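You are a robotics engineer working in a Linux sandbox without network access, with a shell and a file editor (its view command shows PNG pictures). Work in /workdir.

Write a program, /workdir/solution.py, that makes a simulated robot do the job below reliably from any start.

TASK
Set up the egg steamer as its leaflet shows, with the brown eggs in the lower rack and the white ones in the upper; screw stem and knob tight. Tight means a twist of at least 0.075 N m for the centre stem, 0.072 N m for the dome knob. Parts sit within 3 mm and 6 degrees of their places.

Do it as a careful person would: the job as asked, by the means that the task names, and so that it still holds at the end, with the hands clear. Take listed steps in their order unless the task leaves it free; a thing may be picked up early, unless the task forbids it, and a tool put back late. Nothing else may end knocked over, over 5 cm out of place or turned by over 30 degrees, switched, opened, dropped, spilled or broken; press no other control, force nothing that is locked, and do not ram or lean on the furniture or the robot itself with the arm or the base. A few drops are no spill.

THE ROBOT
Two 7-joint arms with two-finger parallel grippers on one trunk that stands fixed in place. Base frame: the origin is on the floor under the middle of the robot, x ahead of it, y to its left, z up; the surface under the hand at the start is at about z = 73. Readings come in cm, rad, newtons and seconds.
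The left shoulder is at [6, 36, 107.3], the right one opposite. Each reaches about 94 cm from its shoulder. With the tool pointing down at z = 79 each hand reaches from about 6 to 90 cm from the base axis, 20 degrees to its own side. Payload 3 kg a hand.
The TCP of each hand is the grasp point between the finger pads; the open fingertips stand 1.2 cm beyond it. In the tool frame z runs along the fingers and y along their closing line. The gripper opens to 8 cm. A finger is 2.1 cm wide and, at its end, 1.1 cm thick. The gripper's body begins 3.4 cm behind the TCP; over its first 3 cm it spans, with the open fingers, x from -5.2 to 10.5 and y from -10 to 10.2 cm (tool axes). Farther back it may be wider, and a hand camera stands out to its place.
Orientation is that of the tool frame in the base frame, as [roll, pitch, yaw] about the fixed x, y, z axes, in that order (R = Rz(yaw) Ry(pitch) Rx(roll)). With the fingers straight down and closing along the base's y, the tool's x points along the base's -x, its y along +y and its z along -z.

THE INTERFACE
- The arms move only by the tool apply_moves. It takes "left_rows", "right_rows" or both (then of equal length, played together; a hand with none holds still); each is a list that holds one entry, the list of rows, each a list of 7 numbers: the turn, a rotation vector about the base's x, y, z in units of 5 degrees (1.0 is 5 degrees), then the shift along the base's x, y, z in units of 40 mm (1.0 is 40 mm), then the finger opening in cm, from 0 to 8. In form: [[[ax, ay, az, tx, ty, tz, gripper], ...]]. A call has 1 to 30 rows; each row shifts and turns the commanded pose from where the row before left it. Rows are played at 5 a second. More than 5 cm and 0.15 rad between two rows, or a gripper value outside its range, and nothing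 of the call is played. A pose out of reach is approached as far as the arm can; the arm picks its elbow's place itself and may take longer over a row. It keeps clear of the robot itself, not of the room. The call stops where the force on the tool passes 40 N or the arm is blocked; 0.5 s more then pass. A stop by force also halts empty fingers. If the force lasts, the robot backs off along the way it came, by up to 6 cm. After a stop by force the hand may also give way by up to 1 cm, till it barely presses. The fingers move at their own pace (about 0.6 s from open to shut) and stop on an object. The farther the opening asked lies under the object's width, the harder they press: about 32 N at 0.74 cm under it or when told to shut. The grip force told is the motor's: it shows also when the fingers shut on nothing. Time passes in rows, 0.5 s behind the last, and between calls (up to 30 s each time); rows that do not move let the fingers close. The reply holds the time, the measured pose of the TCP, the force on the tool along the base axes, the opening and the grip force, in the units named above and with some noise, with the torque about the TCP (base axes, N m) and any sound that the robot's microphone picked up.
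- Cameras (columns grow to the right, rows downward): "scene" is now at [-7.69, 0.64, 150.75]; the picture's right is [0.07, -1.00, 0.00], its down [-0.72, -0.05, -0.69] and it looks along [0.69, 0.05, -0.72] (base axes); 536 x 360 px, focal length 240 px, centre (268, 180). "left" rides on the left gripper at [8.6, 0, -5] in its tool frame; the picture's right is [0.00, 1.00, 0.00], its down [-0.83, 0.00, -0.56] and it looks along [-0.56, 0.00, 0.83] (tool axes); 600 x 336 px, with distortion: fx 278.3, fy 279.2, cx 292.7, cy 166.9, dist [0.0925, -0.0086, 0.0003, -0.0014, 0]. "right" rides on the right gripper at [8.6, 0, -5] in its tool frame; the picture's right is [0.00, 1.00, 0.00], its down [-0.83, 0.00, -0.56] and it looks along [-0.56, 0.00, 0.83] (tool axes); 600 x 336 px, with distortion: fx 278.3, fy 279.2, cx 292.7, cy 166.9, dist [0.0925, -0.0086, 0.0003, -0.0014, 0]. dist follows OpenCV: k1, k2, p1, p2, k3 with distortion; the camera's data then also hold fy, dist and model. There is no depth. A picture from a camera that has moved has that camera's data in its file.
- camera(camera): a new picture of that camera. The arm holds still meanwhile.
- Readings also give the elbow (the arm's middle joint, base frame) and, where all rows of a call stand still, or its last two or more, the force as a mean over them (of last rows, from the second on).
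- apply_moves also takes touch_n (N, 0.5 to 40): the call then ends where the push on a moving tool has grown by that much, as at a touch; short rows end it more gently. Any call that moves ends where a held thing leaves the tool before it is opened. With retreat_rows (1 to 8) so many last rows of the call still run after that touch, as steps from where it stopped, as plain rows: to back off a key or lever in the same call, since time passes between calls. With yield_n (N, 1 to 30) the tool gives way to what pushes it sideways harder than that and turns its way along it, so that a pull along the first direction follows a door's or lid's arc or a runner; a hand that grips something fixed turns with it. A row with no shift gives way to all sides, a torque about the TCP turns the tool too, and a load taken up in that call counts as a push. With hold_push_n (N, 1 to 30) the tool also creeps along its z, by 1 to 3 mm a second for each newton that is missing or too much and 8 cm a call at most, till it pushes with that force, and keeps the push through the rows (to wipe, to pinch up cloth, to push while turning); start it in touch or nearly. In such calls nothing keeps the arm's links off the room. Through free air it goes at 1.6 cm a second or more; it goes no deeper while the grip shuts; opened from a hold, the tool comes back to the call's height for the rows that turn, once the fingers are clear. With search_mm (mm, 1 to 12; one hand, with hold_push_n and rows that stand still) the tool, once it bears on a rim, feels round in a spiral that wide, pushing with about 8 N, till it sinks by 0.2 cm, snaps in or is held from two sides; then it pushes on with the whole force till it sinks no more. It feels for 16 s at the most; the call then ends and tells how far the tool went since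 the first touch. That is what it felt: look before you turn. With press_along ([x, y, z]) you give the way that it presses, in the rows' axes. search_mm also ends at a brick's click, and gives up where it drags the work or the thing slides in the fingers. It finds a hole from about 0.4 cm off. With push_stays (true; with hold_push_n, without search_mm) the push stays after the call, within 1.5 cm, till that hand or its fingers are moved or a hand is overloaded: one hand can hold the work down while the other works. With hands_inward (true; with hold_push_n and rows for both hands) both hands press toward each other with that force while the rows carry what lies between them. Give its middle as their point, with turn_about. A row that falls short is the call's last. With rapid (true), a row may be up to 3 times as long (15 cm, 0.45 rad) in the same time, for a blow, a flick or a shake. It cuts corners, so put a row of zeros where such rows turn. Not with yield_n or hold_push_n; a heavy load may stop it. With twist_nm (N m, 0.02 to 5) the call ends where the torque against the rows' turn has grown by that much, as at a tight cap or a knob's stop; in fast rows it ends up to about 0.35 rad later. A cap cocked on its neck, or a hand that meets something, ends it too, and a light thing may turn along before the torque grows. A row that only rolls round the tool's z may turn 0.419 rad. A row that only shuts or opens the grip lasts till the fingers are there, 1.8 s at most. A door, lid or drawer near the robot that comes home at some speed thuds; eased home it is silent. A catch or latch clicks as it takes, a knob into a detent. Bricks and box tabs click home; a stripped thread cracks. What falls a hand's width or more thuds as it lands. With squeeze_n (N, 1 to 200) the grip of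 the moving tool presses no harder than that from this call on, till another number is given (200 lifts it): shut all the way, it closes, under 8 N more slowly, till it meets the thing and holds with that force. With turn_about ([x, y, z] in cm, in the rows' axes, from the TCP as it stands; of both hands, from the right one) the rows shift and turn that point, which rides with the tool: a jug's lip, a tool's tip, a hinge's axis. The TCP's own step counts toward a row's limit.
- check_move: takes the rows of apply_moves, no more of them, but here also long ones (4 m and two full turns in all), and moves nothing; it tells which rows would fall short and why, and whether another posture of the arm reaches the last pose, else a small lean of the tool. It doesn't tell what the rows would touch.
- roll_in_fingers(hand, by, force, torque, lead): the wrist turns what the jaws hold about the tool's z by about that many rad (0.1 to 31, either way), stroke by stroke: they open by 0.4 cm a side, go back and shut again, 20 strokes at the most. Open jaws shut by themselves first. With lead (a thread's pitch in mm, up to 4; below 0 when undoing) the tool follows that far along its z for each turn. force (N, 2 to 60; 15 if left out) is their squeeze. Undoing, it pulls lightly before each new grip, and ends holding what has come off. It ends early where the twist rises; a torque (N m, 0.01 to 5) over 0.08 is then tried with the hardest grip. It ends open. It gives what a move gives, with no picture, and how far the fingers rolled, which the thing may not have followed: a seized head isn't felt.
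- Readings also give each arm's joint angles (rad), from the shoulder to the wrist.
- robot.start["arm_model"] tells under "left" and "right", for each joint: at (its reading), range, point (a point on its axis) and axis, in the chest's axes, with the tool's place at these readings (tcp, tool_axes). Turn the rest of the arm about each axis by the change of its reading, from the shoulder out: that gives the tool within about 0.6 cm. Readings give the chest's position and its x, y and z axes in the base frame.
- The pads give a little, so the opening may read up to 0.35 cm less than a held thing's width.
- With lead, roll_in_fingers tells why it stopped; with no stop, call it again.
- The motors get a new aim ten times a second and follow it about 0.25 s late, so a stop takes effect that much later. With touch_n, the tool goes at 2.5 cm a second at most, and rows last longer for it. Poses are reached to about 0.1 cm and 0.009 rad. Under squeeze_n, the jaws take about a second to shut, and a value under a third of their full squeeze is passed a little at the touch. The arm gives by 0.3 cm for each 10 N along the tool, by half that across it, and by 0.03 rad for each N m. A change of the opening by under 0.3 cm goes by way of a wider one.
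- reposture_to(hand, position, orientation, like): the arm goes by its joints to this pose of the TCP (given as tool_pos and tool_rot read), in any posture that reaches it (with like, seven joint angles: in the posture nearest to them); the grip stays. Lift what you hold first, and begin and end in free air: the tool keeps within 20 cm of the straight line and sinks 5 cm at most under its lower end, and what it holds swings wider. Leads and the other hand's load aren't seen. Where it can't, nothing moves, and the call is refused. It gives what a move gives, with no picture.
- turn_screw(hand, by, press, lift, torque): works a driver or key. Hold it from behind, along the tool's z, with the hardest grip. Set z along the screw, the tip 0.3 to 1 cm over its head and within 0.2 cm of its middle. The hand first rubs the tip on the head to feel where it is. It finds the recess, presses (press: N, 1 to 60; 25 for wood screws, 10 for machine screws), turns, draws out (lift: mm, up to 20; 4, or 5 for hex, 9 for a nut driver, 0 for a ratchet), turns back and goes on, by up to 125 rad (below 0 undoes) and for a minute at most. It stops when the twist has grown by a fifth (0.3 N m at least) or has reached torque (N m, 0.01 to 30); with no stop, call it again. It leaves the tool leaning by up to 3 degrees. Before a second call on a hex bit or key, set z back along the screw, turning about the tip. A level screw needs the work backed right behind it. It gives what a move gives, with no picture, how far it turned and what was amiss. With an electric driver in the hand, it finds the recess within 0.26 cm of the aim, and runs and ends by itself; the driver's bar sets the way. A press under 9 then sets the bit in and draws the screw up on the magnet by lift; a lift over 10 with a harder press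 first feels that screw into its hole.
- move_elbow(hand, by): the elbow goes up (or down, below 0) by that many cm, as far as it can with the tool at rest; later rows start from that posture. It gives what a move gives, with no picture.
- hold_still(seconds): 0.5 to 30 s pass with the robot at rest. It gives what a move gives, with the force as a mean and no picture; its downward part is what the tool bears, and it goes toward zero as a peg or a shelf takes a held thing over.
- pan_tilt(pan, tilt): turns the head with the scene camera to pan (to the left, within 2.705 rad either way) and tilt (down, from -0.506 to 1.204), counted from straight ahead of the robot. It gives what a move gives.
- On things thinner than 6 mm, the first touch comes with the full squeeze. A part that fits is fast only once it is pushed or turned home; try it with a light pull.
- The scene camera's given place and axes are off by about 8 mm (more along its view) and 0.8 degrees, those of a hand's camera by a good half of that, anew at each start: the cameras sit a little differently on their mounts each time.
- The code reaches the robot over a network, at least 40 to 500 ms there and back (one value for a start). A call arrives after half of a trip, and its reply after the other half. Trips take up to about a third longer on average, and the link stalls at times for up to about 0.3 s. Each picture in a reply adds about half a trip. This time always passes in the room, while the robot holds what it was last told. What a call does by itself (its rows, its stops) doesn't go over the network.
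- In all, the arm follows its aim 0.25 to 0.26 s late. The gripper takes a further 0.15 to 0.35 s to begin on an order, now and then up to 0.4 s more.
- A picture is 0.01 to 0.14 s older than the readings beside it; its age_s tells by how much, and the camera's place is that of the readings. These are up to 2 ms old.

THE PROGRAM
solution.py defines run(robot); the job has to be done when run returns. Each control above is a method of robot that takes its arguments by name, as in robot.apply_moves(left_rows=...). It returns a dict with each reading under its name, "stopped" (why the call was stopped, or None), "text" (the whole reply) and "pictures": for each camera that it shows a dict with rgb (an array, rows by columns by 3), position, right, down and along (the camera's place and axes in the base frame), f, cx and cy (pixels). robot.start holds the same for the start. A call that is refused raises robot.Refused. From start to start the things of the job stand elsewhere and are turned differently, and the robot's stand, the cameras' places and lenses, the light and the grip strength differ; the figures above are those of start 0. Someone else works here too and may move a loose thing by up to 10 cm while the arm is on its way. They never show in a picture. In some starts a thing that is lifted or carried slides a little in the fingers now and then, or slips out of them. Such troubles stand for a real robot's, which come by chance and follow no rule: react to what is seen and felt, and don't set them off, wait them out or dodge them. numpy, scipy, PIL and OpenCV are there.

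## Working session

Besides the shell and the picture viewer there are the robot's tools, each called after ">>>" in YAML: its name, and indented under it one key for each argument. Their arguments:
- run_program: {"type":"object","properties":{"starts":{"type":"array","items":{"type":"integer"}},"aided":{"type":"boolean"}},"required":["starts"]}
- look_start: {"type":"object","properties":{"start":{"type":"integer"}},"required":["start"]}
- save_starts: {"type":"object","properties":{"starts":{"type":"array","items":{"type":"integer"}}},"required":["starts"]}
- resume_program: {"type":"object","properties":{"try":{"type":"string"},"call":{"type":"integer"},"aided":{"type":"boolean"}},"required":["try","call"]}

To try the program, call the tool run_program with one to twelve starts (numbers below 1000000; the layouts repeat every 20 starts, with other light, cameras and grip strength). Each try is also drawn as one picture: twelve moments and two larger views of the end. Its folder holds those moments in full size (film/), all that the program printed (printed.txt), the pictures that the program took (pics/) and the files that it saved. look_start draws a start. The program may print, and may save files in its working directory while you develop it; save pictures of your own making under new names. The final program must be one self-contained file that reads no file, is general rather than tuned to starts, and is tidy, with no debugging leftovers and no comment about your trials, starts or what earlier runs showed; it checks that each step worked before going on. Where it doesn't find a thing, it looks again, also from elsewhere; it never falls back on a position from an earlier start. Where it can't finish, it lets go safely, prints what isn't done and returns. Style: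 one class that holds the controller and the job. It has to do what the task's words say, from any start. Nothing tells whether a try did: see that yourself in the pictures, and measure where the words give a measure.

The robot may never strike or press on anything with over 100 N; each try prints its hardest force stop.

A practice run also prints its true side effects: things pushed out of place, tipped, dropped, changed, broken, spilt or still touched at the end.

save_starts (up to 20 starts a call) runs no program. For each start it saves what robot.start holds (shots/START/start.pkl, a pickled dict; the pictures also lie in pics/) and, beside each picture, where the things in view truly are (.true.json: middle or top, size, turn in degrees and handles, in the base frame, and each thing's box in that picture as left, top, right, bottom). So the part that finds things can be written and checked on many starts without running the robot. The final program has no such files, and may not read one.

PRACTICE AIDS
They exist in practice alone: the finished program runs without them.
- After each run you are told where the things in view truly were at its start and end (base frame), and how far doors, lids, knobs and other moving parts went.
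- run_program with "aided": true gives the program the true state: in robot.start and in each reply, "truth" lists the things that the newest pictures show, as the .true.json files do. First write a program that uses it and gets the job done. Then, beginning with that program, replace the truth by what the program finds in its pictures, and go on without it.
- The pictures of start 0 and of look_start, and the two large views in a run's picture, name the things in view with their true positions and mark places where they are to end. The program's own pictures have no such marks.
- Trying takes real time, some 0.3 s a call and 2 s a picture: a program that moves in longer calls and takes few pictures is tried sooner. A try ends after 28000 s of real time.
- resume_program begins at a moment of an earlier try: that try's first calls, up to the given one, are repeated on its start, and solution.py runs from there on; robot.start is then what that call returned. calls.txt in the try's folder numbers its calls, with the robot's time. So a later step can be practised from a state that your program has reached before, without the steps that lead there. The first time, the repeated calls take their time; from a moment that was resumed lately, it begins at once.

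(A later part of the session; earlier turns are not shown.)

```bash
cd /workdir; cat src/a_head.py src/b_vision.py
```

```text
"""Assemble the egg steamer: stem, rack, brown eggs, riser, rack, white eggs, dome, knob.

Every part is described by a few solids of revolution. The same solids serve to find and
measure the parts in pictures (by their outlines) and to keep the hands clear of them.
Lengths are in cm, angles in degrees unless a name or a comment says otherwise.
"""
from functools import lru_cache
from types import SimpleNamespace as Record

import cv2
import numpy as np
from scipy.spatial.transform import Rotation

# An outline is an edge in one of these tones, with the part on the stronger side.
YELLOW, BROWN, LIGHT, DARK, WHITE, ANY = range(6)
REVERSED = np.array([0, 0.4, 0, 0, 0.3, 1])  # how much an edge of the opposite sense counts

TABLE_HEIGHT = 73.0
WORK_AREA = (64.0, 0.0), (25.0, 54.0)  # middle and half size of the part of the table that the hands can work on
EGG_RADIUS, EGG_HALF, EGG_TAPER = 2.1, 2.8, 0.085
NEST_RADIUS = 4.28
NESTS = [NEST_RADIUS * np.array([x, y]) / np.sqrt(2) for x, y in ((1, 1), (1, -1), (-1, 1), (-1, -1))]

# Tubes of each part above its foot: inner and outer radius, bottom, top, tone (None: no outline), centre.
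TUBES = {
    'base': [(0, 7.5, 0.3, 3.6, None), (6.15, 7.5, 3.6, 4.95, None), (7.25, 7.6, 5.0, 5.65, ANY),
             (0, 1.0, 3.6, 4.55, ANY), (0, 0.3, 4.55, 5.6, None)],
    'stem': [(0, 0.67, 0, 13.25, ANY), (0, 0.27, 13.25, 16.05, ANY)],
    'holder': [(0.8, 3.2, 0, 2.8, None)],
    'rack': [(6.17, 6.58, 0.16, 0.42, YELLOW), (0.7, 2.07, 0.2, 0.42, YELLOW), (0.7, 1.19, 0.25, 6.36, YELLOW)]
            + [(1.66, 2.25, 0.14, 0.42, YELLOW, nest) for nest in NESTS],
    'cup': [(1.7, 2.35, 0, 1.8, None)],
    'riser': [(7.25, 7.47, 6.1, 7.1, YELLOW)],
    'dome': [(0.35, 1.37, 7.1, 8.33, YELLOW)],
    'knob': [(0, 1.56, 0.05, 1.72, DARK)],
}
# Clear walls: in the way of the hands, but not of the view.
GLASS = {'riser': [(6.85, 7.15, 0, 6.5)], 'dome': [(0, 7.15, 0, 6.0), (0, 5.8, 6.0, 7.1)]}
# Circles drawn on a face: radius, height, the face's normal and the way to the weaker side (both r, z), tone.
LINES = {
    'base': [(7.5, 1.05, (1, 0), (0, -1), YELLOW), (7.5, 1.5, (1, 0), (0, 1), YELLOW),
             (5.6, 3.6, (0, 1), (1, 0), ANY), (6.17, 4.98, (0, 1), (-1, 0), LIGHT),
             (7.15, 5.0, (0, 1), (1, 0), LIGHT)],
    'rack': [(0.7, 6.36, (0, 1), (-1, 0), YELLOW)],
    'dome': [(0.35, 8.3, (0, 1), (-1, 0), YELLOW)],
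}
EGG_TONES = {'brown': BROWN, 'white': WHITE}
# Colour in the middle of a part: height, then least and most yellowness, redness and lightness.
COLOURS = {'brown': (3.0, (-0.05, 0.27, 0.15), (0.35, 0.8, 1.3)),
           'white': (3.0, (-0.12, -0.17, 0.42), (0.15, 0.22, 1.5)),
           'knob': (0.8, (-0.3, -0.35, 0.0), (0.15, 0.2, 0.9))}
# What belongs to the steamer: how many, footprint radius, height of the foot over the board where it waits.
STOCK = {'base': (1, 7.6, 0.0), 'riser': (1, 7.4, 0.0), 'rack': (2, 6.6, 0.0), 'dome': (1, 7.1, 0.0),
         'brown': (4, 2.1, 0.4), 'white': (4, 2.1, 0.4), 'stem': (1, 2.5, 0.3), 'knob': (1, 1.6, 0.0)}
STANDS = {'brown': 'cup', 'white': 'cup', 'stem': 'holder'}

# How each part is held: height of the grip over its foot, the tool's lean, how far the fingers stay back,
# their opening, the part's width, the squeeze (N) and how far it is first lifted.
GRIPS = {kind: Record(**dict(zip(('height', 'lean', 'back', 'opening', 'width', 'squeeze', 'lift'), values)))
         for kind, values in {'stem': (13.2, 0, 0.0, 3.5, 1.28, 25, 3.5),
                              'rack': (5.65, 54, 0.6, 4.5, 2.28, 25, 1.5),
                              'brown': (2.95, 20, 0.6, 5.0, 4.2, 10, 2.5),
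                              'white': (2.95, 20, 0.6, 5.0, 4.2, 10, 2.5),
                              'riser': (5.6, 27, 0.0, 2.6, 0.6, 200, 3.0),
                              'dome': (8.5, 0, 0.0, 4.6, 2.75, 25, 1.5),
                              'knob': (1.55, 0, 0.0, 5.0, 3.1, 20, 1.5)}.items()}
RISER_RADIUS = 7.15

# Heights of the parts' feet over the base's foot in the finished steamer.
STEM_SEAT, LEDGE, UPPER_SEAT, KNOB_SEAT = 4.6, 5.0, 11.4, 19.7
STUD_TOP, STEM_SHOULDER, STEM_TOP = 5.6, 18.1, 20.7
DOME_ROOF = 7.1  # over the dome's foot
EGG_SINK = 1.1  # how far an egg's tip hangs under its rack
# For a part at its seat: how far it might lean, and how far it may.
TILTS = {'stem': (1, 3), 'rack': (2, 3), 'brown': (8, 4.5), 'white': (8, 4.5), 'riser': (3, 2), 'dome': (0.5, 3),
         'knob': (0.5, 3)}
STEADY = (0.2, 0.2, 0.01, 0.01, 0.01, 0.01)  # how far the steamer may creep between two looks

# The threads: their length, the squeezes (N) for running down and for tightening, the push (N) that keeps the base
# from turning along, and the last turn with the twist (N m) that ends it.
THREADS = {'stem': Record(length=0.45, light=13, firm=30, push=6, sweep=28, twist=0.2),
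           'knob': Record(length=0.6, light=6, firm=18, push=2, sweep=45, twist=0.15)}
PITCH = 0.1
LEAST_TWIST = 0.095  # N m; 0.075 is asked of the stem and 0.072 of the knob
MOST_TRIES = 8  # at one step

# The hand without its fingers, as boxes in the tool frame: lowest and highest corner.
HAND_BOXES = np.array([
    [[-3.1, -10.3, -10.0], [3.1, 10.3, -3.4]],
    [[-5.2, -2.0, -9.5], [-3.1, 2.0, -4.5]],
    [[-3.5, -10.3, -10.0], [3.5, 10.3, -4.4]],
    [[-4.8, -4.8, -26.0], [4.8, 4.8, -10.0]],
    [[3.1, -1.2, -10.5], [8.0, 1.2, -7.2]],
    [[7.6, -1.7, -8.0], [10.6, 1.7, -5.0]]])
# Slices of a finger: from z, to z, thickness.
FINGER = ((0.2, 1.2, 1.6), (-0.8, 0.2, 2.0), (-1.8, -0.8, 2.45), (-3.5, -1.8, 2.9))
FINGER_HALF_WIDTH = 1.05

UP = np.array([0.0, 0.0, 1.0])
SIDE = {'left': 1, 'right': -1}
OTHER = {'left': 'right', 'right': 'left'}


def unit(v):
    return v / np.maximum(np.linalg.norm(v, axis=-1, keepdims=True), 1e-9)


def turn(vector):
    """Rotation matrix of a rotation vector (rad)."""
    return Rotation.from_rotvec(vector).as_matrix()


def turn_of(matrix):
    """Rotation vector (rad) of a rotation matrix."""
    return Rotation.from_matrix(matrix).as_rotvec()


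def about_z(degrees):
    return turn(np.radians(degrees) * UP)


def heading(degrees):
    return about_z(degrees)[:, 0]


def tool_axes(yaw, lean=0.0):
    """Fingers down, then swung forward by lean toward the heading yaw; the camera trails low."""
    return about_z(yaw) @ turn([0, -np.radians(lean), 0]) @ np.diag([-1.0, 1.0, -1.0])


def yaw_of(rot):
    """Heading of a tool or a part, within the span that a wrist can turn through."""
    return (np.degrees(np.arctan2(-rot[0, 1], rot[1, 1])) + 235) % 360 - 235


def tilt_of(rot):
    return np.degrees(np.arccos(np.clip(rot[2, 2], -1, 1)))


def wrap(degrees, period=360):
    return (degrees + period / 2) % period - period / 2


def righting(axis):
    """The least rotation that makes an axis point up."""
    return turn(unit(np.cross(axis, UP)) * np.arccos(np.clip(axis[2], -1, 1)))


def backed_off(pose, distance):
    return pose[0] - distance * pose[1][:, 2], pose[1]


def level_distance(one, other):
    return np.hypot(*(one - other)[:2])


def apart_from(parts, *these):
    return [part for part in parts if not any(part is this for this in these)]


def poses_between(start, end, step, swing):
    """Poses (place, axes) up to end, at most step cm and swing rad apart."""
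    slew = wrap(yaw_of(end[1]) - yaw_of(start[1]))
    if abs(slew) > 45:
        slew = yaw_of(end[1]) - yaw_of(start[1])
    tip = turn_of(about_z(-slew) @ end[1] @ start[1].T)
    angle = np.linalg.norm(tip + np.radians(slew) * UP)
    count = int(np.ceil(max(np.linalg.norm(end[0] - start[0]) / step, angle / swing, 1)))
    return [(start[0] + t * (end[0] - start[0]), about_z(t * slew) @ turn(t * tip) @ start[1])
            for t in np.arange(1, count + 1) / count]


def new_part(kind, pos, yaw=0.0):
    return Record(kind=kind, pos=np.array(pos, float), rot=about_z(yaw), seat=None, placed=False, tries=0)


def seat_of(part):
    support, offset = part.seat
    return support.pos + support.rot @ offset


def spread(part, shift, sink, sway=0.0):
    """How far a part may be off along x, y and z and turned about them; only a rack shows its heading."""
    return shift, shift, sink, sway, sway, 3.0 * (part.kind == 'rack')


def outline(part, eye, focal):
    """Points of a part's outline as seen from eye: places, tangents, outward directions and tones."""
    eye = (eye - part.pos) @ part.rot
    spacing = max(4.0 * np.linalg.norm(eye - 3 * UP) / focal, 0.1)
    pieces = []

    def add(points, tangents, outward, tone):
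        pieces.append((points, np.broadcast_to(tangents, points.shape), np.broadcast_to(outward, points.shape),
                       np.full(len(points), tone)))

    def spokes(radius):
        angles = np.linspace(0, 2 * np.pi, int(np.clip(2 * np.pi * radius / spacing, 14, 140)), endpoint=False)
        return np.stack([np.cos(angles), np.sin(angles), 0 * angles], axis=1)

    if part.kind in EGG_TONES:
        radii = np.array([EGG_RADIUS, EGG_RADIUS, EGG_HALF])
        seen_from = (eye - EGG_HALF * UP) / radii
        far = seen_from @ seen_from
        first = unit(np.cross(seen_from, [0.01, 0.02, 1.0]))
        plane = np.array([first, unit(np.cross(seen_from, first)), unit(seen_from)])
        ring = spokes(1.5 * EGG_HALF) @ plane
        sphere = seen_from / far + np.sqrt(max(1 - 1 / far, 0)) * ring
        shell = sphere * radii * (1 + EGG_TAPER * sphere[:, 2:] * [1, 1, 0])
        add(shell + EGG_HALF * UP, np.roll(shell, 1, axis=0) - np.roll(shell, -1, axis=0), sphere / radii,
            EGG_TONES[part.kind])
    for inner, outer, bottom, top, tone, *at in TUBES.get(part.kind, []):
        if tone is None:
            continue
        centre = np.append(at[0] if at else (0.0, 0.0), 0.0)
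        rel = eye - centre
        for radius, side in ((outer, 1), (inner, -1))[:2 if inner > 1 else 1]:
            out = spokes(radius)
            wall_seen = side * (out @ rel - radius) > 0
            for z, face in ((top, 1), (bottom, -1)):
                edge = out[wall_seen != (face * (rel[2] - z) > 0)]
                add(centre + radius * edge + z * UP, np.cross(UP, edge), side * edge + face * UP, tone)
        distance = np.hypot(*rel[:2])
        heights = np.arange(bottom + spacing / 2, top - spacing / 4, spacing)
        if distance > outer and len(heights):
            for way in (1, -1):
                out = heading(np.degrees(np.arctan2(rel[1], rel[0]) + way * np.arccos(outer / distance)))
                add(centre + outer * out + heights[:, None] * UP, UP, out, tone)
    for radius, z, normal, weaker, tone in LINES.get(part.kind, []):
        out = spokes(radius)
        points = radius * out + z * UP
        facing = np.sum(unit(eye - points) * (normal[0] * out + normal[1] * UP), axis=1) > 0.15
        out = out[facing]
        add(points[facing], np.cross(UP, out), weaker[0] * out + weaker[1] * UP, tone)
    points, tangents, outward, tones = (np.concatenate(column) for column in zip(*pieces))
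    return points @ part.rot.T + part.pos, unit(tangents) @ part.rot.T, unit(outward) @ part.rot.T, tones


@lru_cache(None)
def tube_table(kind):
    """Inner and outer radius, bottom, top, x and y of a part's tubes."""
    return np.array([[*tube[:4], *(tube[5] if len(tube) > 5 else (0, 0))] for tube in TUBES[kind]]).T


@lru_cache(None)
def bounding_ball(kind):
    """Height of the middle and radius of a ball round a part."""
    middle = surface(kind)[:, 2].max() / 2
    return middle, np.linalg.norm(surface(kind) - middle * UP, axis=1).max() + 0.1


def hidden_by_parts(points, eye, parts):
    """Which points have one of the parts between them and eye."""
    hidden = np.zeros(len(points), bool)
    for part in parts:
        middle, radius = bounding_ball(part.kind)
        to_middle = part.pos + middle * part.rot[:, 2] - eye
        ends = points - eye
        t = np.clip(ends @ to_middle / np.sum(ends ** 2, axis=1), 0, 1)
        near = np.flatnonzero(~hidden & (np.sum((t[:, None] * ends - to_middle) ** 2, axis=1) < radius ** 2))
        if not len(near):
            continue
        start, way = (points[near] - part.pos) @ part.rot, -ends[near] @ part.rot
        if part.kind in EGG_TONES:
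            radii = np.array([EGG_RADIUS, EGG_RADIUS, EGG_HALF])
            start, way = (start - EGG_HALF * UP) / radii, way / radii
            closest = start + np.clip(-np.sum(start * way, axis=1) / np.sum(way ** 2, axis=1), 0, 1)[:, None] * way
            closest[:, :2] /= 1 + EGG_TAPER * closest[:, 2:].clip(-1, 1)
            hidden[near] = np.sum(closest ** 2, axis=1) < 1
            continue
        inner, outer, bottom, top, x, y = tube_table(part.kind)
        x, y = start[:, :1] - x, start[:, 1:2] - y
        square, cross = np.sum(way[:, :2] ** 2, axis=1, keepdims=True) + 1e-9, x * way[:, :1] + y * way[:, 1:2]
        low, high = (((z - start[:, 2:]) / (way[:, 2:] + 1e-9)).clip(0, 1) for z in (bottom, top))
        nearest = np.clip(-cross / square, np.minimum(low, high), np.maximum(low, high))
        first, last, least = (x * x + y * y + t * (2 * cross + t * square) for t in (low, high, nearest))
        hidden[near] = np.any((low != high) & (least < outer ** 2) & (np.maximum(first, last) > inner ** 2), axis=1)
    return hidden


def hidden_by_boxes(points, eye, boxes):
    """Which points have one of the boxes between them and eye (all in one frame)."""
    enter, leave = 0.0, 1.0
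    for k in range(3):
        low, high = ((side[:, k] - eye[k]) / (points[:, k:k + 1] - eye[k] + 1e-9) for side in boxes.transpose(1, 0, 2))
        enter, leave = np.maximum(enter, np.minimum(low, high)), np.minimum(leave, np.maximum(low, high))
    return (leave > enter).any(axis=1)


def finger_boxes(opening):
    boxes = [[[-FINGER_HALF_WIDTH, opening / 2, low], [FINGER_HALF_WIDTH, opening / 2 + thick, high]]
             for low, high, thick in FINGER]
    return np.concatenate([boxes, np.sort(np.multiply(boxes, [1, -1, 1]), axis=1)])


@lru_cache(None)
def surface(kind):
    """Points all over a part, in its own frame."""
    if kind in EGG_TONES:
        circles = [(EGG_RADIUS * np.sin(a) * (1 + EGG_TAPER * np.cos(a)), EGG_HALF * (1 + np.cos(a)), 0, 0)
                   for a in np.linspace(0, np.pi, 13)]
    else:
        circles = [(outer, z, *(rest[1] if len(rest) > 1 else (0, 0)))
                   for _, outer, bottom, top, *rest in TUBES[kind] + GLASS.get(kind, [])
                   for z in np.linspace(bottom, top, 2 + int((top - bottom) / min(outer, 0.9)))]
    return np.array([[x + radius * np.cos(a), y + radius * np.sin(a), z] for radius, z, x, y in circles
                     for a in np.linspace(0, 2 * np.pi, 8 + int(8 * radius), endpoint=False)])


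def gap_to_boxes(points, pose, boxes):
    """Least distance from points to boxes that are given in the frame of pose; below 0 inside."""
    local = ((points - pose[0]) @ pose[1])[:, None]
    beyond = np.maximum(boxes[:, 0] - local, local - boxes[:, 1])
    return np.min(np.linalg.norm(beyond.clip(0), axis=-1) + beyond.max(axis=-1).clip(None, 0), initial=99.0)
< truncated lines 315-386 >
..."""The outline points that a view can see: places, pixels, outward normals in the picture, tones."""
        eye = self.eye(view)[0]
        points, tangents, outward, tones = outline(part, eye, view.focal[0])
        normals = unit(np.cross(tangents, eye - points))
        normals *= np.sign(np.sum(normals * outward, axis=1, keepdims=True))
        pixels = self.project(view, points)
        seen = self.in_picture(view, pixels)
        beside = (points + 0.07 * normals + 0.2 * unit(eye - points))[seen]
        seen[seen] = ~(hidden_by_parts(beside, eye, others) | self.hidden_by_hands(view, beside))
        points, pixels = points[seen], pixels[seen]
        along = unit(self.project(view, points + 0.01 * tangents[seen]) - pixels)
        across = along[:, ::-1] * [1, -1]
        away = self.project(view, points + 0.01 * normals[seen]) - pixels
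        return points, pixels, across * np.sign(np.sum(across * away, axis=1, keepdims=True)), tones[seen]

    def find_edges(self, view, pixels, normals, tones, reach):
        """For each outline point the offset (px) of the best edge along its normal, and its strength."""
        steps = np.arange(-reach - 1, reach + 1.01, 0.5)
        profiles = np.zeros((len(pixels), len(steps)), np.float32)
        for tone in np.unique(tones):
            rows = tones == tone
            for slide in (-1.2, 0, 1.2):
                spots = (pixels[rows] + slide * normals[rows, ::-1] * [1, -1])[:, None] \
                    + steps[:, None] * normals[rows, None]
                profiles[rows] += cv2.remap(view.tones[tone], spots.astype(np.float32), None, cv2.INTER_CUBIC,
                                            borderMode=cv2.BORDER_REPLICATE) / 3
        fall = profiles[:, :-2] - profiles[:, 2:]
        fall = np.maximum(fall, -fall * REVERSED[tones, None])
        before, middle, after = fall[:, :-2], fall[:, 1:-1], fall[:, 2:]
        offsets = steps[2:-2]
        merit = np.sqrt(np.clip(middle, 0, 0.15)) * np.exp(-(offsets / reach) ** 2) \
            * ((middle >= before) & (middle > after) & (middle > 0.01))
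        at = np.arange(len(pixels)), merit.argmax(axis=1)
        nudge = 0.25 * (before[at] - after[at]) / np.minimum(before[at] - 2 * middle[at] + after[at], -1e-6)
        return offsets[at[1]] + nudge.clip(-0.5, 0.5), middle[at] * (merit[at] > 0)

    def fit(self, views, groups, others=(), reaches=(5, 3.5, 2.5, 2, 2), calibrate=False):
        """Move groups of parts till their outlines lie on the edges in the views.

        Each group is a list of parts that move as one, with the spread (three shifts in cm, three turns
        in degrees, base axes) that is likely for it. With calibrate the cameras' mounts are fitted too.
        Each part is left with how many of its outline points were in sight and what share met an edge;
        that share is returned for each group.
        """
        everything = [part for parts, _ in groups for part in parts]
        everything += apart_from(others, *everything)
        cameras = sorted({view.camera for view in views}) if calibrate else []
        likely = np.concatenate([likely for _, likely in groups] + [[0.5] * 3 + [0.6] * 3] * len(cameras))
        likely = likely * np.tile([1, 1, 1] + [np.radians(1)] * 3, len(likely) // 6)
        moved = np.concatenate([np.zeros(6 * len(groups))] + [self.mounts[camera] for camera in cameras])
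        for reach in reaches:
            rows, gaps, weights, slacks, owners = [np.zeros((0, len(likely)))], [[]], [[]], [[]], []
            pivots = [parts[0].pos + 3 * parts[0].rot[:, 2] for parts, _ in groups]
            for view in views:
                place, axes = self.eye(view)
                for index, (parts, _) in enumerate(groups):
                    for part in parts:
                        points, pixels, normals, tones = self.visible_outline(view, part, everything)
                        if not len(points):
                            continue
                        gap, strength = self.find_edges(view, pixels, normals, tones, reach)
                        pull = np.stack([np.sum((self.project(view, points + 0.01 * axis) - pixels) * normals, axis=1)
                                         for axis in np.eye(3)], axis=1) / 0.01
                        row = np.zeros((len(points), len(likely)))
                        row[:, 6 * index:6 * index + 6] = np.hstack([pull, np.cross(points - pivots[index], pull)])
                        if calibrate:
                            at = 6 * (len(groups) + cameras.index(view.camera))
                            row[:, at:at + 6] = -np.hstack([pull @ axes, np.cross(points - place, pull) @ axes])
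                        rows.append(row)
                        gaps.append(gap)
                        weights.append(np.minimum(strength / 0.05, 1))
                        slacks.append(np.maximum(0.07 * np.linalg.norm(pull, axis=1), 0.9))
                        owners += [id(part)] * len(points)
            rows, gaps, weights, slacks = map(np.concatenate, (rows, gaps, weights, slacks))
            step, stiffness = np.zeros(len(likely)), 1 / np.maximum(likely, 1e-4) ** 2
            for width in np.geomspace(reach, max(0.2 * reach, 0.45), 6):
                weighted = rows.T * (weights / (1 + ((gaps - rows @ step) / width) ** 2) ** 2)
                step = np.linalg.solve(weighted @ rows + np.diag(stiffness), weighted @ gaps - stiffness * moved)
            moved += step
            met = (weights > 0) & (np.abs(gaps - rows @ step) < slacks)
            for (parts, _), pivot, change in zip(groups, pivots, step.reshape(-1, 6)):
                for part in parts:
                    part.pos = pivot + change[:3] + turn(change[3:]) @ (part.pos - pivot)
                    part.rot = turn(change[3:]) @ part.rot
                    mine = np.array(owners) == id(part)
                    part.sighted, part.share = int(np.sum(mine)), np.sum(met & mine) / max(np.sum(mine), 1)
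            for camera, mount in zip(cameras, moved[6 * len(groups):].reshape(-1, 6)):
                self.mounts[camera] = mount.copy()
        return [sum(part.share * part.sighted for part in parts) / max(sum(part.sighted for part in parts), 1)
                for parts, _ in groups]

    def edge_maps(self, view, tone):
        """For each of 16 directions, how well an edge of that tone falls off toward it near each pixel."""
        cache = view.maps
        if tone not in cache:
            slope_x, slope_y = (-cv2.Sobel(view.tones[tone], cv2.CV_32F, *order, scale=1 / 8)
                                for order in ((1, 0), (0, 1)))
            size = np.hypot(slope_x, slope_y) + 1e-6
            strength = np.clip((size - 0.006) / (0.015 if tone >= LIGHT else 0.025), 0, 1)
            maps = []
            for angle in np.arange(16) * np.pi / 8:
                agree = (slope_x * float(np.cos(angle)) + slope_y * float(np.sin(angle))) / size
                agree = np.clip(((np.abs(agree) if tone == ANY else agree) - 0.8) / 0.16, 0, 1)
                maps.append(cv2.GaussianBlur(strength * agree, (0, 0), 0.8))
            cache[tone] = (255 * np.array(maps)).astype(np.uint8)
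        return cache[tone]

    def match_map(self, views, sample, centre, half, step):
        """How well a part like sample matches the views at each spot of a grid round centre."""
        tile = 24
        counts = [int(np.ceil(2 * side / step / tile)) for side in half]
        xs, ys = (middle + step * (np.arange(count * tile) - count * tile / 2) for middle, count in zip(centre, counts))
        total, sighted = np.zeros((2, len(xs), len(ys)))
        for view, i, j in ((v, i, j) for v in views for i in range(counts[0]) for j in range(counts[1])):
            cell = np.s_[i * tile:(i + 1) * tile, j * tile:(j + 1) * tile]
            spots = np.stack(np.meshgrid(xs[cell[0]], ys[cell[1]], sample.pos[2], indexing='ij'), axis=-1)
            spots = spots.reshape(-1, 1, 3)
            shown = self.in_picture(view, self.project(view, spots[:, 0] + 2 * UP), -20)
            if not shown.any():
                continue
            part = Record(kind=sample.kind, rot=sample.rot, pos=spots[shown, 0].mean(axis=0))
            wide = Record(**{**vars(view), 'hands': {}, 'size': view.size + 600, 'centre': view.centre + 300})
            points, _, normals, tones = self.visible_outline(wide, part, [part])
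            if len(points) < 8:
                continue
            chosen = np.linspace(0, len(points) - 1, min(len(points), 90)).astype(int)
            points, normals, tones = points[chosen], normals[chosen], tones[chosen]
            pixels = self.project(view, points - part.pos + spots)
            inside = self.in_picture(view, pixels, 1)
            column, row = np.moveaxis(np.rint(pixels).astype(int) * inside[..., None], -1, 0)
            way = np.rint(np.arctan2(normals[:, 1], normals[:, 0]) * 8 / np.pi).astype(int) % 16
            match = np.zeros(inside.shape)
            for tone in np.unique(tones):
                mine = tones == tone
                match[:, mine] = self.edge_maps(view, tone)[way[mine], row[:, mine], column[:, mine]] / 255
            inside &= ~self.hand_mask(view)[row, column]
            total[cell] += (match * inside).mean(axis=1).reshape(tile, tile)
            sighted[cell] += inside.mean(axis=1).reshape(tile, tile)
        return xs, ys, total / (np.maximum(sighted, 0.6) + 0.1)

    def hand_mask(self, view):
        """The pixels that a hand's own fingers cover."""
        if not hasattr(view, 'mask'):
            mask = np.zeros(view.size[::-1], np.uint8)
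            if view.camera in view.hands:
                place, axes, opening = view.hands[view.camera]
                for box in finger_boxes(opening):
                    corners = np.stack(np.meshgrid(*box.T), axis=-1).reshape(-1, 3)
                    pixels = self.project(view, place + corners @ axes.T)
                    cv2.fillConvexPoly(mask, cv2.convexHull(pixels.astype(np.int32)), 1)
            view.mask = mask > 0
        return view.mask

    def colour_fits(self, views, part):
        if part.kind not in COLOURS:
            return True
        height, least, most = COLOURS[part.kind]
        middle, samples = part.pos + height * part.rot[:, 2], []
        for view in views:
            pixel = self.project(view, middle)
            if self.in_picture(view, pixel, 5) and not self.hidden_by_hands(view, middle[None])[0]:
                column, row = np.rint(pixel).astype(int)
                yellow, red, light = (np.percentile(tone[row - 4:row + 5, column - 4:column + 5], 35)
                                      for tone in (view.tones[YELLOW], view.redness, view.tones[LIGHT]))
                samples.append([yellow / (light + 0.02), red / (light + 0.02), light])
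        return np.sum(np.all((np.reshape(samples, (-1, 3)) > least) & (np.reshape(samples, (-1, 3)) < most), axis=1)) \
            > 0.45 * len(samples)

    def search(self, views, kind, known, count, centre, half, height, least=0.25):
        """The best matches for an upright part that stands clear of the known ones, best first."""
        radius = STOCK[kind][1]
        xs, ys, match = self.match_map(views, new_part(kind, [0, 0, height]), centre, half, 0.3)

        def rule_out(place, distance):
            match[np.hypot(xs[:, None] - place[0], ys - place[1]) < distance] = 0

        for other in known:
            if other.kind in STOCK:
                rule_out(other.pos, STOCK[other.kind][1] + radius - 1.5)
        found = []
        while len(found) < count and match.max() > least:
            i, j = np.unravel_index(match.argmax(), match.shape)
            part = new_part(kind, [xs[i], ys[j], height])
            part.match = match[i, j]
            rule_out(part.pos, 1.5)
            if self.colour_fits(views, part):
                found.append(part)
                rule_out(part.pos, 2 * radius - 1.0)
                if kind == 'rack':
                    self.find_rack_yaw(views, part)
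        return found

    def find_rack_yaw(self, views, rack):
        trials = [new_part('rack', rack.pos, yaw) for yaw in range(-45, 45, 15)]
        for trial in trials:
            self.fit(views[:2], [([trial], (0.3, 0.3, 0.3, 0.1, 0.1, 8))], reaches=(3, 2))
        best = max(trials, key=lambda trial: trial.share * trial.sighted)
        rack.rot = about_z(yaw_of(best.rot))

    def calibrate(self, views):
        """Find the error of one camera's mount from the large parts that it sees, and return those."""
        marks, centre = [], np.add(WORK_AREA[0], (0, 20 * SIDE[views[0].camera]))
        for kind in ('base', 'riser', 'rack'):
            marks += self.search(views[:1], kind, marks, STOCK[kind][0], centre, (21, 32), self.floor, least=0.42)
        groups = [([mark], (1, 1, 1, 0.01, 0.01, 5 * (mark.kind == 'rack'))) for mark in marks]
        for count in range(1, len(views) + 1 if marks else 0):
            self.fit(views[:count], groups, reaches=(6, 4, 2.5), calibrate=True)
        return [mark for mark in marks if mark.share > 0.55]

    def identify(self, views, kind, count, centre, half, height):
        """Up to count parts of a kind, chosen among the best matches by how well their outlines fit."""
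        found = self.search(views[::2] if len(views) > 4 else views, kind, self.parts, count + 3, centre, half, height)
        for part in found:
            self.fit(views, [([part], spread(part, 0.4, 0.1))], self.parts, reaches=(4, 2.5, 2))
        found = [part for part in found if part.share > 0.58 and part.sighted > 50]
        return sorted(found, key=lambda part: -part.share - part.match)[:count]

    def read_base_yaw(self, views):
        """The base's heading from the lettering on its wall, which marks its front; None if it isn't seen."""
        out = np.array([heading(angle) for angle in range(360)])
        ink, weight = np.zeros((2, 360))
        for view in views:
            eye = self.eye(view)[0]
            wall = self.base.pos + 7.5 * out[:, None] + np.multiply.outer([2.2, 2.5, 3.1, 3.35, 3.6, 4.2, 4.4], UP)
            pixels = self.project(view, wall)
            light = cv2.remap(view.tones[LIGHT], pixels.astype(np.float32), None, cv2.INTER_LINEAR)
            lifted = wall[:, 0] + 0.3 * out
            seen = self.in_picture(view, pixels).all(axis=1) & ~hidden_by_parts(lifted, eye, self.parts) \
                & ~self.hidden_by_hands(view, lifted)
            facing = seen * np.clip(np.sum(unit(eye - lifted) * out, axis=1) - 0.3, 0, None)
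            ink += facing * (1 - light[:, 2:5].mean(axis=1) / (light[:, [0, 1, 5, 6]].mean(axis=1) + 0.01))
            weight += facing
        ink = (weight > 0.1) * (np.clip(ink / (weight + 1e-6), 0, 0.14) - 0.06)
        lettered = sum(np.roll(ink, shift) for shift in range(-29, 31))
        return wrap(lettered.argmax() - 181.0) if lettered.max() > 1.5 else None
```

```bash
cd /workdir; cat src/c_motion.py; cat dev/mk.sh dev/f1.py dev/tail_dev.py
```

```text
    # ------------------------------------------------------------------ moving

    def call(self, control, **arguments):
        """Use a control of the robot and keep its readings; a held part goes with the hand."""
        reply = getattr(self.robot, control)(**arguments)
        self.readings.update(reply)
        if self.grip:
            place, axes = self.pose(self.grip.hand)
            self.grip.part.pos, self.grip.part.rot = place + axes @ self.grip.pos, axes @ self.grip.rot
        return reply

    def pose(self, hand):
        return (np.array(self.readings[f'{hand}_tool_pos'], float),
                Rotation.from_euler('xyz', self.readings[f'{hand}_tool_rot']).as_matrix())

    def width(self, hand):
        return self.readings[f'{hand}_width']

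    def rows_along(self, hand, poses, step, swing):
        rows, last = [], self.pose(hand)
        for pose in poses:
            for place, axes in poses_between(last, pose, step, swing):
                rows.append([*(np.degrees(turn_of(axes @ last[1].T)) / 5), *((place - last[0]) / 4)])
                last = place, axes
        return rows

    def play(self, rows, still=0, **guards):
        """Play the rows of one hand or both. True if a guard ended them; any other stop is a setback."""
        count = max(map(len, rows.values())) + still
        padded = {hand: [[*map(float, row), self.openings[hand]] for row in own + [[0] * 6] * (count - len(own))]
                  for hand, own in rows.items()}
        for first in range(0, count, 30):
            reply = self.call('apply_moves', **guards,
                              **{f'{hand}_rows': [own[first:first + 30]] for hand, own in padded.items()})
            if self.grip and (self.width(self.grip.hand) < self.grip.width - 0.5 or 'left the tool' in reply['text']):
                kind, self.grip = self.grip.part.kind, None
                raise RuntimeError(f'the {kind} has left the fingers')
            if 'out of reach' in reply['text']:
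                raise RuntimeError('a pose is out of reach')
            if reply['stopped'] and 'touch_n' not in guards and 'twist_nm' not in guards:
                raise RuntimeError(reply['stopped'])
            if reply['stopped']:
                return True
        return False

    def move(self, hand, *poses, step=4.0, swing=0.13, still=0, **guards):
        """Go through the poses. True if a guard ended the move before the last one."""
        stopped = self.play({hand: self.rows_along(hand, poses, step, swing)}, still, **guards)
        if not stopped and np.linalg.norm(self.pose(hand)[0] - poses[-1][0]) > 1.0:
            raise RuntimeError(f'the {hand} hand does not reach {np.round(poses[-1][0])}')
        return stopped

    def shift(self, hand, vector, **options):
        place, axes = self.pose(hand)
        return self.move(hand, (place + vector, axes), **options)

    def trim(self, hand, pose, tolerance=0.1):
        """Take out what a move has left of its error."""
        for _ in range(3):
            place, axes = self.pose(hand)
            if np.linalg.norm(pose[0] - place) + 10 * np.linalg.norm(turn_of(pose[1] @ axes.T)) < tolerance:
                return
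            self.move(hand, pose, step=0.5, swing=0.03, still=1)

    def set_fingers(self, hand, opening, **guards):
        self.openings[hand] = float(opening)
        self.play({hand: []}, still=1, **guards)

    def look(self, hand):
        picture = self.call('camera', camera=hand)['pictures'][hand]
        return self.make_view(hand, picture, {each: (*self.pose(each), self.width(each)) for each in SIDE})

    def viewpoint(self, hand, target, distance, yaw, lean):
        """The tool pose from which the hand's camera looks at target."""
        (mount, along), axes = self.sights[hand], tool_axes(yaw, lean)
        return target - axes @ (mount + distance * along), axes

    def obstacles(self, *without):
        return np.concatenate([np.zeros((0, 3))] + [surface(part.kind) @ part.rot.T + part.pos
                                                    for part in apart_from(self.parts, *without)])

    def clearance(self, pose, opening, points, grip=None):
        """Least distance from the points to a hand at that pose, and to what it grips."""
        points = points[(level_distance(points.T, pose[0][:, None]) < 22) & (points[:, 2] > pose[0][2] - 17)]
        gap = gap_to_boxes(points[points[:, 2] > pose[0][2] - 9], pose,
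                           np.concatenate([HAND_BOXES, finger_boxes(opening)]))
        if grip:
            shape = surface(grip.part.kind)
            gap = min(gap, gap_to_boxes(points, (pose[0] + pose[1] @ grip.pos, pose[1] @ grip.rot),
                                        np.array([[shape.min(axis=0), shape.max(axis=0)]])))
        return gap

    def travel(self, hand, goal, still=1):
        """Go to a pose by the lowest way that keeps the hand and its load clear of the parts."""
        start = self.pose(hand)
        grip = self.grip if self.grip and self.grip.hand == hand else None
        points = self.obstacles(grip and grip.part)
        opening = self.width(hand) if grip else max(self.width(hand), self.openings[hand])
        ends = [(pose[0], self.clearance(pose, opening, points, grip) - 0.3) for pose in (start, goal)]

        def is_free(route):
            return all(self.clearance(pose, opening, points, grip)
                       > min(2.0, *(gap + 0.15 * np.linalg.norm(pose[0] - end) for end, gap in ends))
                       for leg in zip([start] + route, route) for pose in poses_between(*leg, 2.5, 0.2))

        lowest = min(start[0][2], goal[0][2])
        if level_distance(start[0], goal[0]) > 8:
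            lowest = max(lowest, self.floor + 9.5 + (start[0][2] - grip.part.pos[2] if grip else 2))
        for height in np.arange(lowest, max(lowest + 1, self.floor + 44), 3.0):
            route = [(np.append(place[:2], max(place[2], height)), axes) for place, axes in (start, goal)] + [goal]
            route = [pose for before, pose in zip([start] + route, route)
                     if np.linalg.norm(pose[0] - before[0]) + np.linalg.norm(pose[1] - before[1]) > 1e-3] or [goal]
            if is_free(route):
                break
        self.move(hand, *route, step=3.0 if grip else 4.5, swing=0.11 if grip else 0.14, still=still)

    def park(self, hand):
        """Take an empty hand out of the way, and bring its arm back to the posture of the start."""
        pose = np.array([56.0, 46.0 * SIDE[hand], self.floor + 27]), tool_axes(0)
        if np.linalg.norm(self.pose(hand)[0] - pose[0]) > 2:
            self.travel(hand, pose, still=0)
        if self.is_twisted(hand):
            self.call('reposture_to', hand=hand, position=self.readings[f'{hand}_tool_pos'],
                      orientation=self.readings[f'{hand}_tool_rot'], like=self.postures[hand])

    def is_twisted(self, hand):
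        return np.abs(np.subtract(self.readings[f'{hand}_joint angles'], self.postures[hand])[[0, 2]]).min() > 0.8

    def look_at(self, hand, target, distance, yaw, lean):
        """A view of target, from farther off where the hand would come too near a part."""
        points, self.openings[hand] = self.obstacles(), 8.0
        poses = [self.viewpoint(hand, target, distance + farther, yaw, lean) for farther in range(0, 20, 2)]
        self.travel(hand, next((pose for pose in poses if self.clearance(pose, 8, points) > 2), poses[-1]), still=2)
        return self.look(hand)

    def look_round(self, hand, foot):
        """Views from three sides of what stands at foot."""
        self.park(OTHER[hand])
        return [self.look_at(hand, foot + 2 * UP, 26, yaw * SIDE[hand], 5) for yaw in (-75, -10, 50)]
#!/bin/bash
# mk.sh EXP [STATE.pkl] : dev build ; mk.sh final : final build
cd /workdir
if [ "$1" = final ]; then cat src/[a-z]_*.py > solution.py; else cat src/[a-y]_*.py dev/tail_dev.py $1 > solution.py
if [ -n "$2" ]; then python -c "print('STATE=',repr(open('$2','rb').read()))" >> solution.py; else echo "STATE=None" >> solution.py; fi; fi
python -c "import ast;ast.parse(open('/workdir/solution.py').read())" && wc -l solution.py
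NAMES='survey stem orient rack1 brown riser rack2 white dome knob'.split()
def go(j,upto=99):
    for k,(name,step) in enumerate(j.steps()):
        if k<getattr(j,'next',0) or k>upto: continue
        if not j.attempt(name,step):
            print('GAVE UP',name); break
        j.next=k+1; j.mark(NAMES[k])
    j.wind_up(); print('END',getattr(j,'next',0))
def run(robot):
    go(begin(robot))


import pickle, time, os
KIND={'steamer base':'base','egg rack':'rack','brown egg':'brown','white egg':'white','riser ring':'riser','steamer dome':'dome','centre stem':'stem','dome knob':'knob'}
def r2(x,n=2): return np.round(np.array(x,float),n).tolist()
PROBE=0
class Dev(SteamerJob):
    n=0; ncall=0; save=True; truth={}; hard=0
    def call(self, control, **a):
        r=super().call(control, **a); self.ncall+=1
        for h in SIDE:
            if h+'_rows' in a: self.lasthand=h
        if control=='camera':
            self.n+=1
            if r.get('truth'): self.truth=r['truth']
            keep={k:v for k,v in self.readings.items() if k not in('pictures','truth','arm_model')}
            if self.save: pickle.dump(dict(pic=r['pictures'][a['camera']],camera=a['camera'],truth=r.get('truth'),last=keep,mounts=self.mounts,parts=[dict(vars(p)) for p in self.parts],floor=self.floor),open(f'v{self.n:03d}.pkl','wb'))
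        else:
            ex=[x for x in r['text'].split('\n') if not x.startswith(('left_','right_','chest','head','clock')) and 'joints allow' not in x and 'as much as was asked' not in x and 'amount asked' not in x and 'stops so far' not in x]
            if ex: print('   !',self.ncall,control,[x[:200] for x in ex])
        return r
    def true(self,p):
        T=[t for t in self.truth if KIND.get(t['name'])==p.kind]
        if not T: return ''
        c=p.pos+p.rot[:,2]*{'base':2.85,'rack':3.2,'riser':3.55,'dome':4.15,'stem':8.05,'knob':1.0}.get(p.kind,2.8)
        t=min(T,key=lambda t:np.linalg.norm(t['centre']-c))
        return f"err{r2(c-t['centre'],1)} T(tilt {t['tilt']} yaw {t['yaw']+90:.0f} foot {t['foot_top_z'][0]})"
    def note(self,tag,a,b):
        h=self.grip.hand if self.grip else self.lasthand if hasattr(self,'lasthand') else 'left'; self.lasthand=h
        head=f"[{self.ncall} v{self.n} t{self.readings['clock']:.0f}] {tag}"
        def st(p): return 'tilt %.1f yaw %.0f sh %.2f/%d'%(tilt_of(p.rot),yaw_of(p.rot),p.share,p.sighted)
        if tag=='there': print(head,b.kind,'d',r2(b.pos-a.pos),st(b),self.true(a))
        elif tag=='load': print(head,b[0].kind,'d',r2(b[0].pos-a.pos),st(b[0]),self.true(b[0]),'| base',r2(self.base.pos),'%.2f'%b[1][1])
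        elif tag in('inspect','found'): print(head,b.kind,b.placed,r2(a),st(b),self.true(b),'| base',r2(self.base.pos),self.true(self.base))
        elif tag=='setback': self.mark('setback%d'%self.ncall)
        else:
            R=self.readings
            print(head,None if a is None else r2(a,3),b,'h %.2f'%self.load_height() if self.grip else '','p',R[h+'_tool_pos'],'yaw %.0f'%yaw_of(self.pose(h)[1]),'F',R[h+'_force'],'Mz',R[h+'_moment'][2],'w',R[h+'_width'],R[h+'_finger_force'])
    def mark(self,name):
        print(f'=== {name} done at call {self.ncall} t {self.readings["clock"]} cpu {time.process_time():.0f} q',r2(self.readings['left_joint angles'],1),r2(self.readings['right_joint angles'],1))
        d={k:v for k,v in vars(self).items() if k not in('robot','truth')}
        d['readings']={k:v for k,v in d['readings'].items() if k not in('pictures','truth')}
        pickle.dump(d,open(f'state_{name}.pkl','wb'))
def begin(robot):
    if STATE is None: return Dev(robot)
    j=Dev.__new__(Dev); j.__dict__.update(pickle.loads(STATE)); j.robot=robot; j.readings.update(robot.start); return j
```

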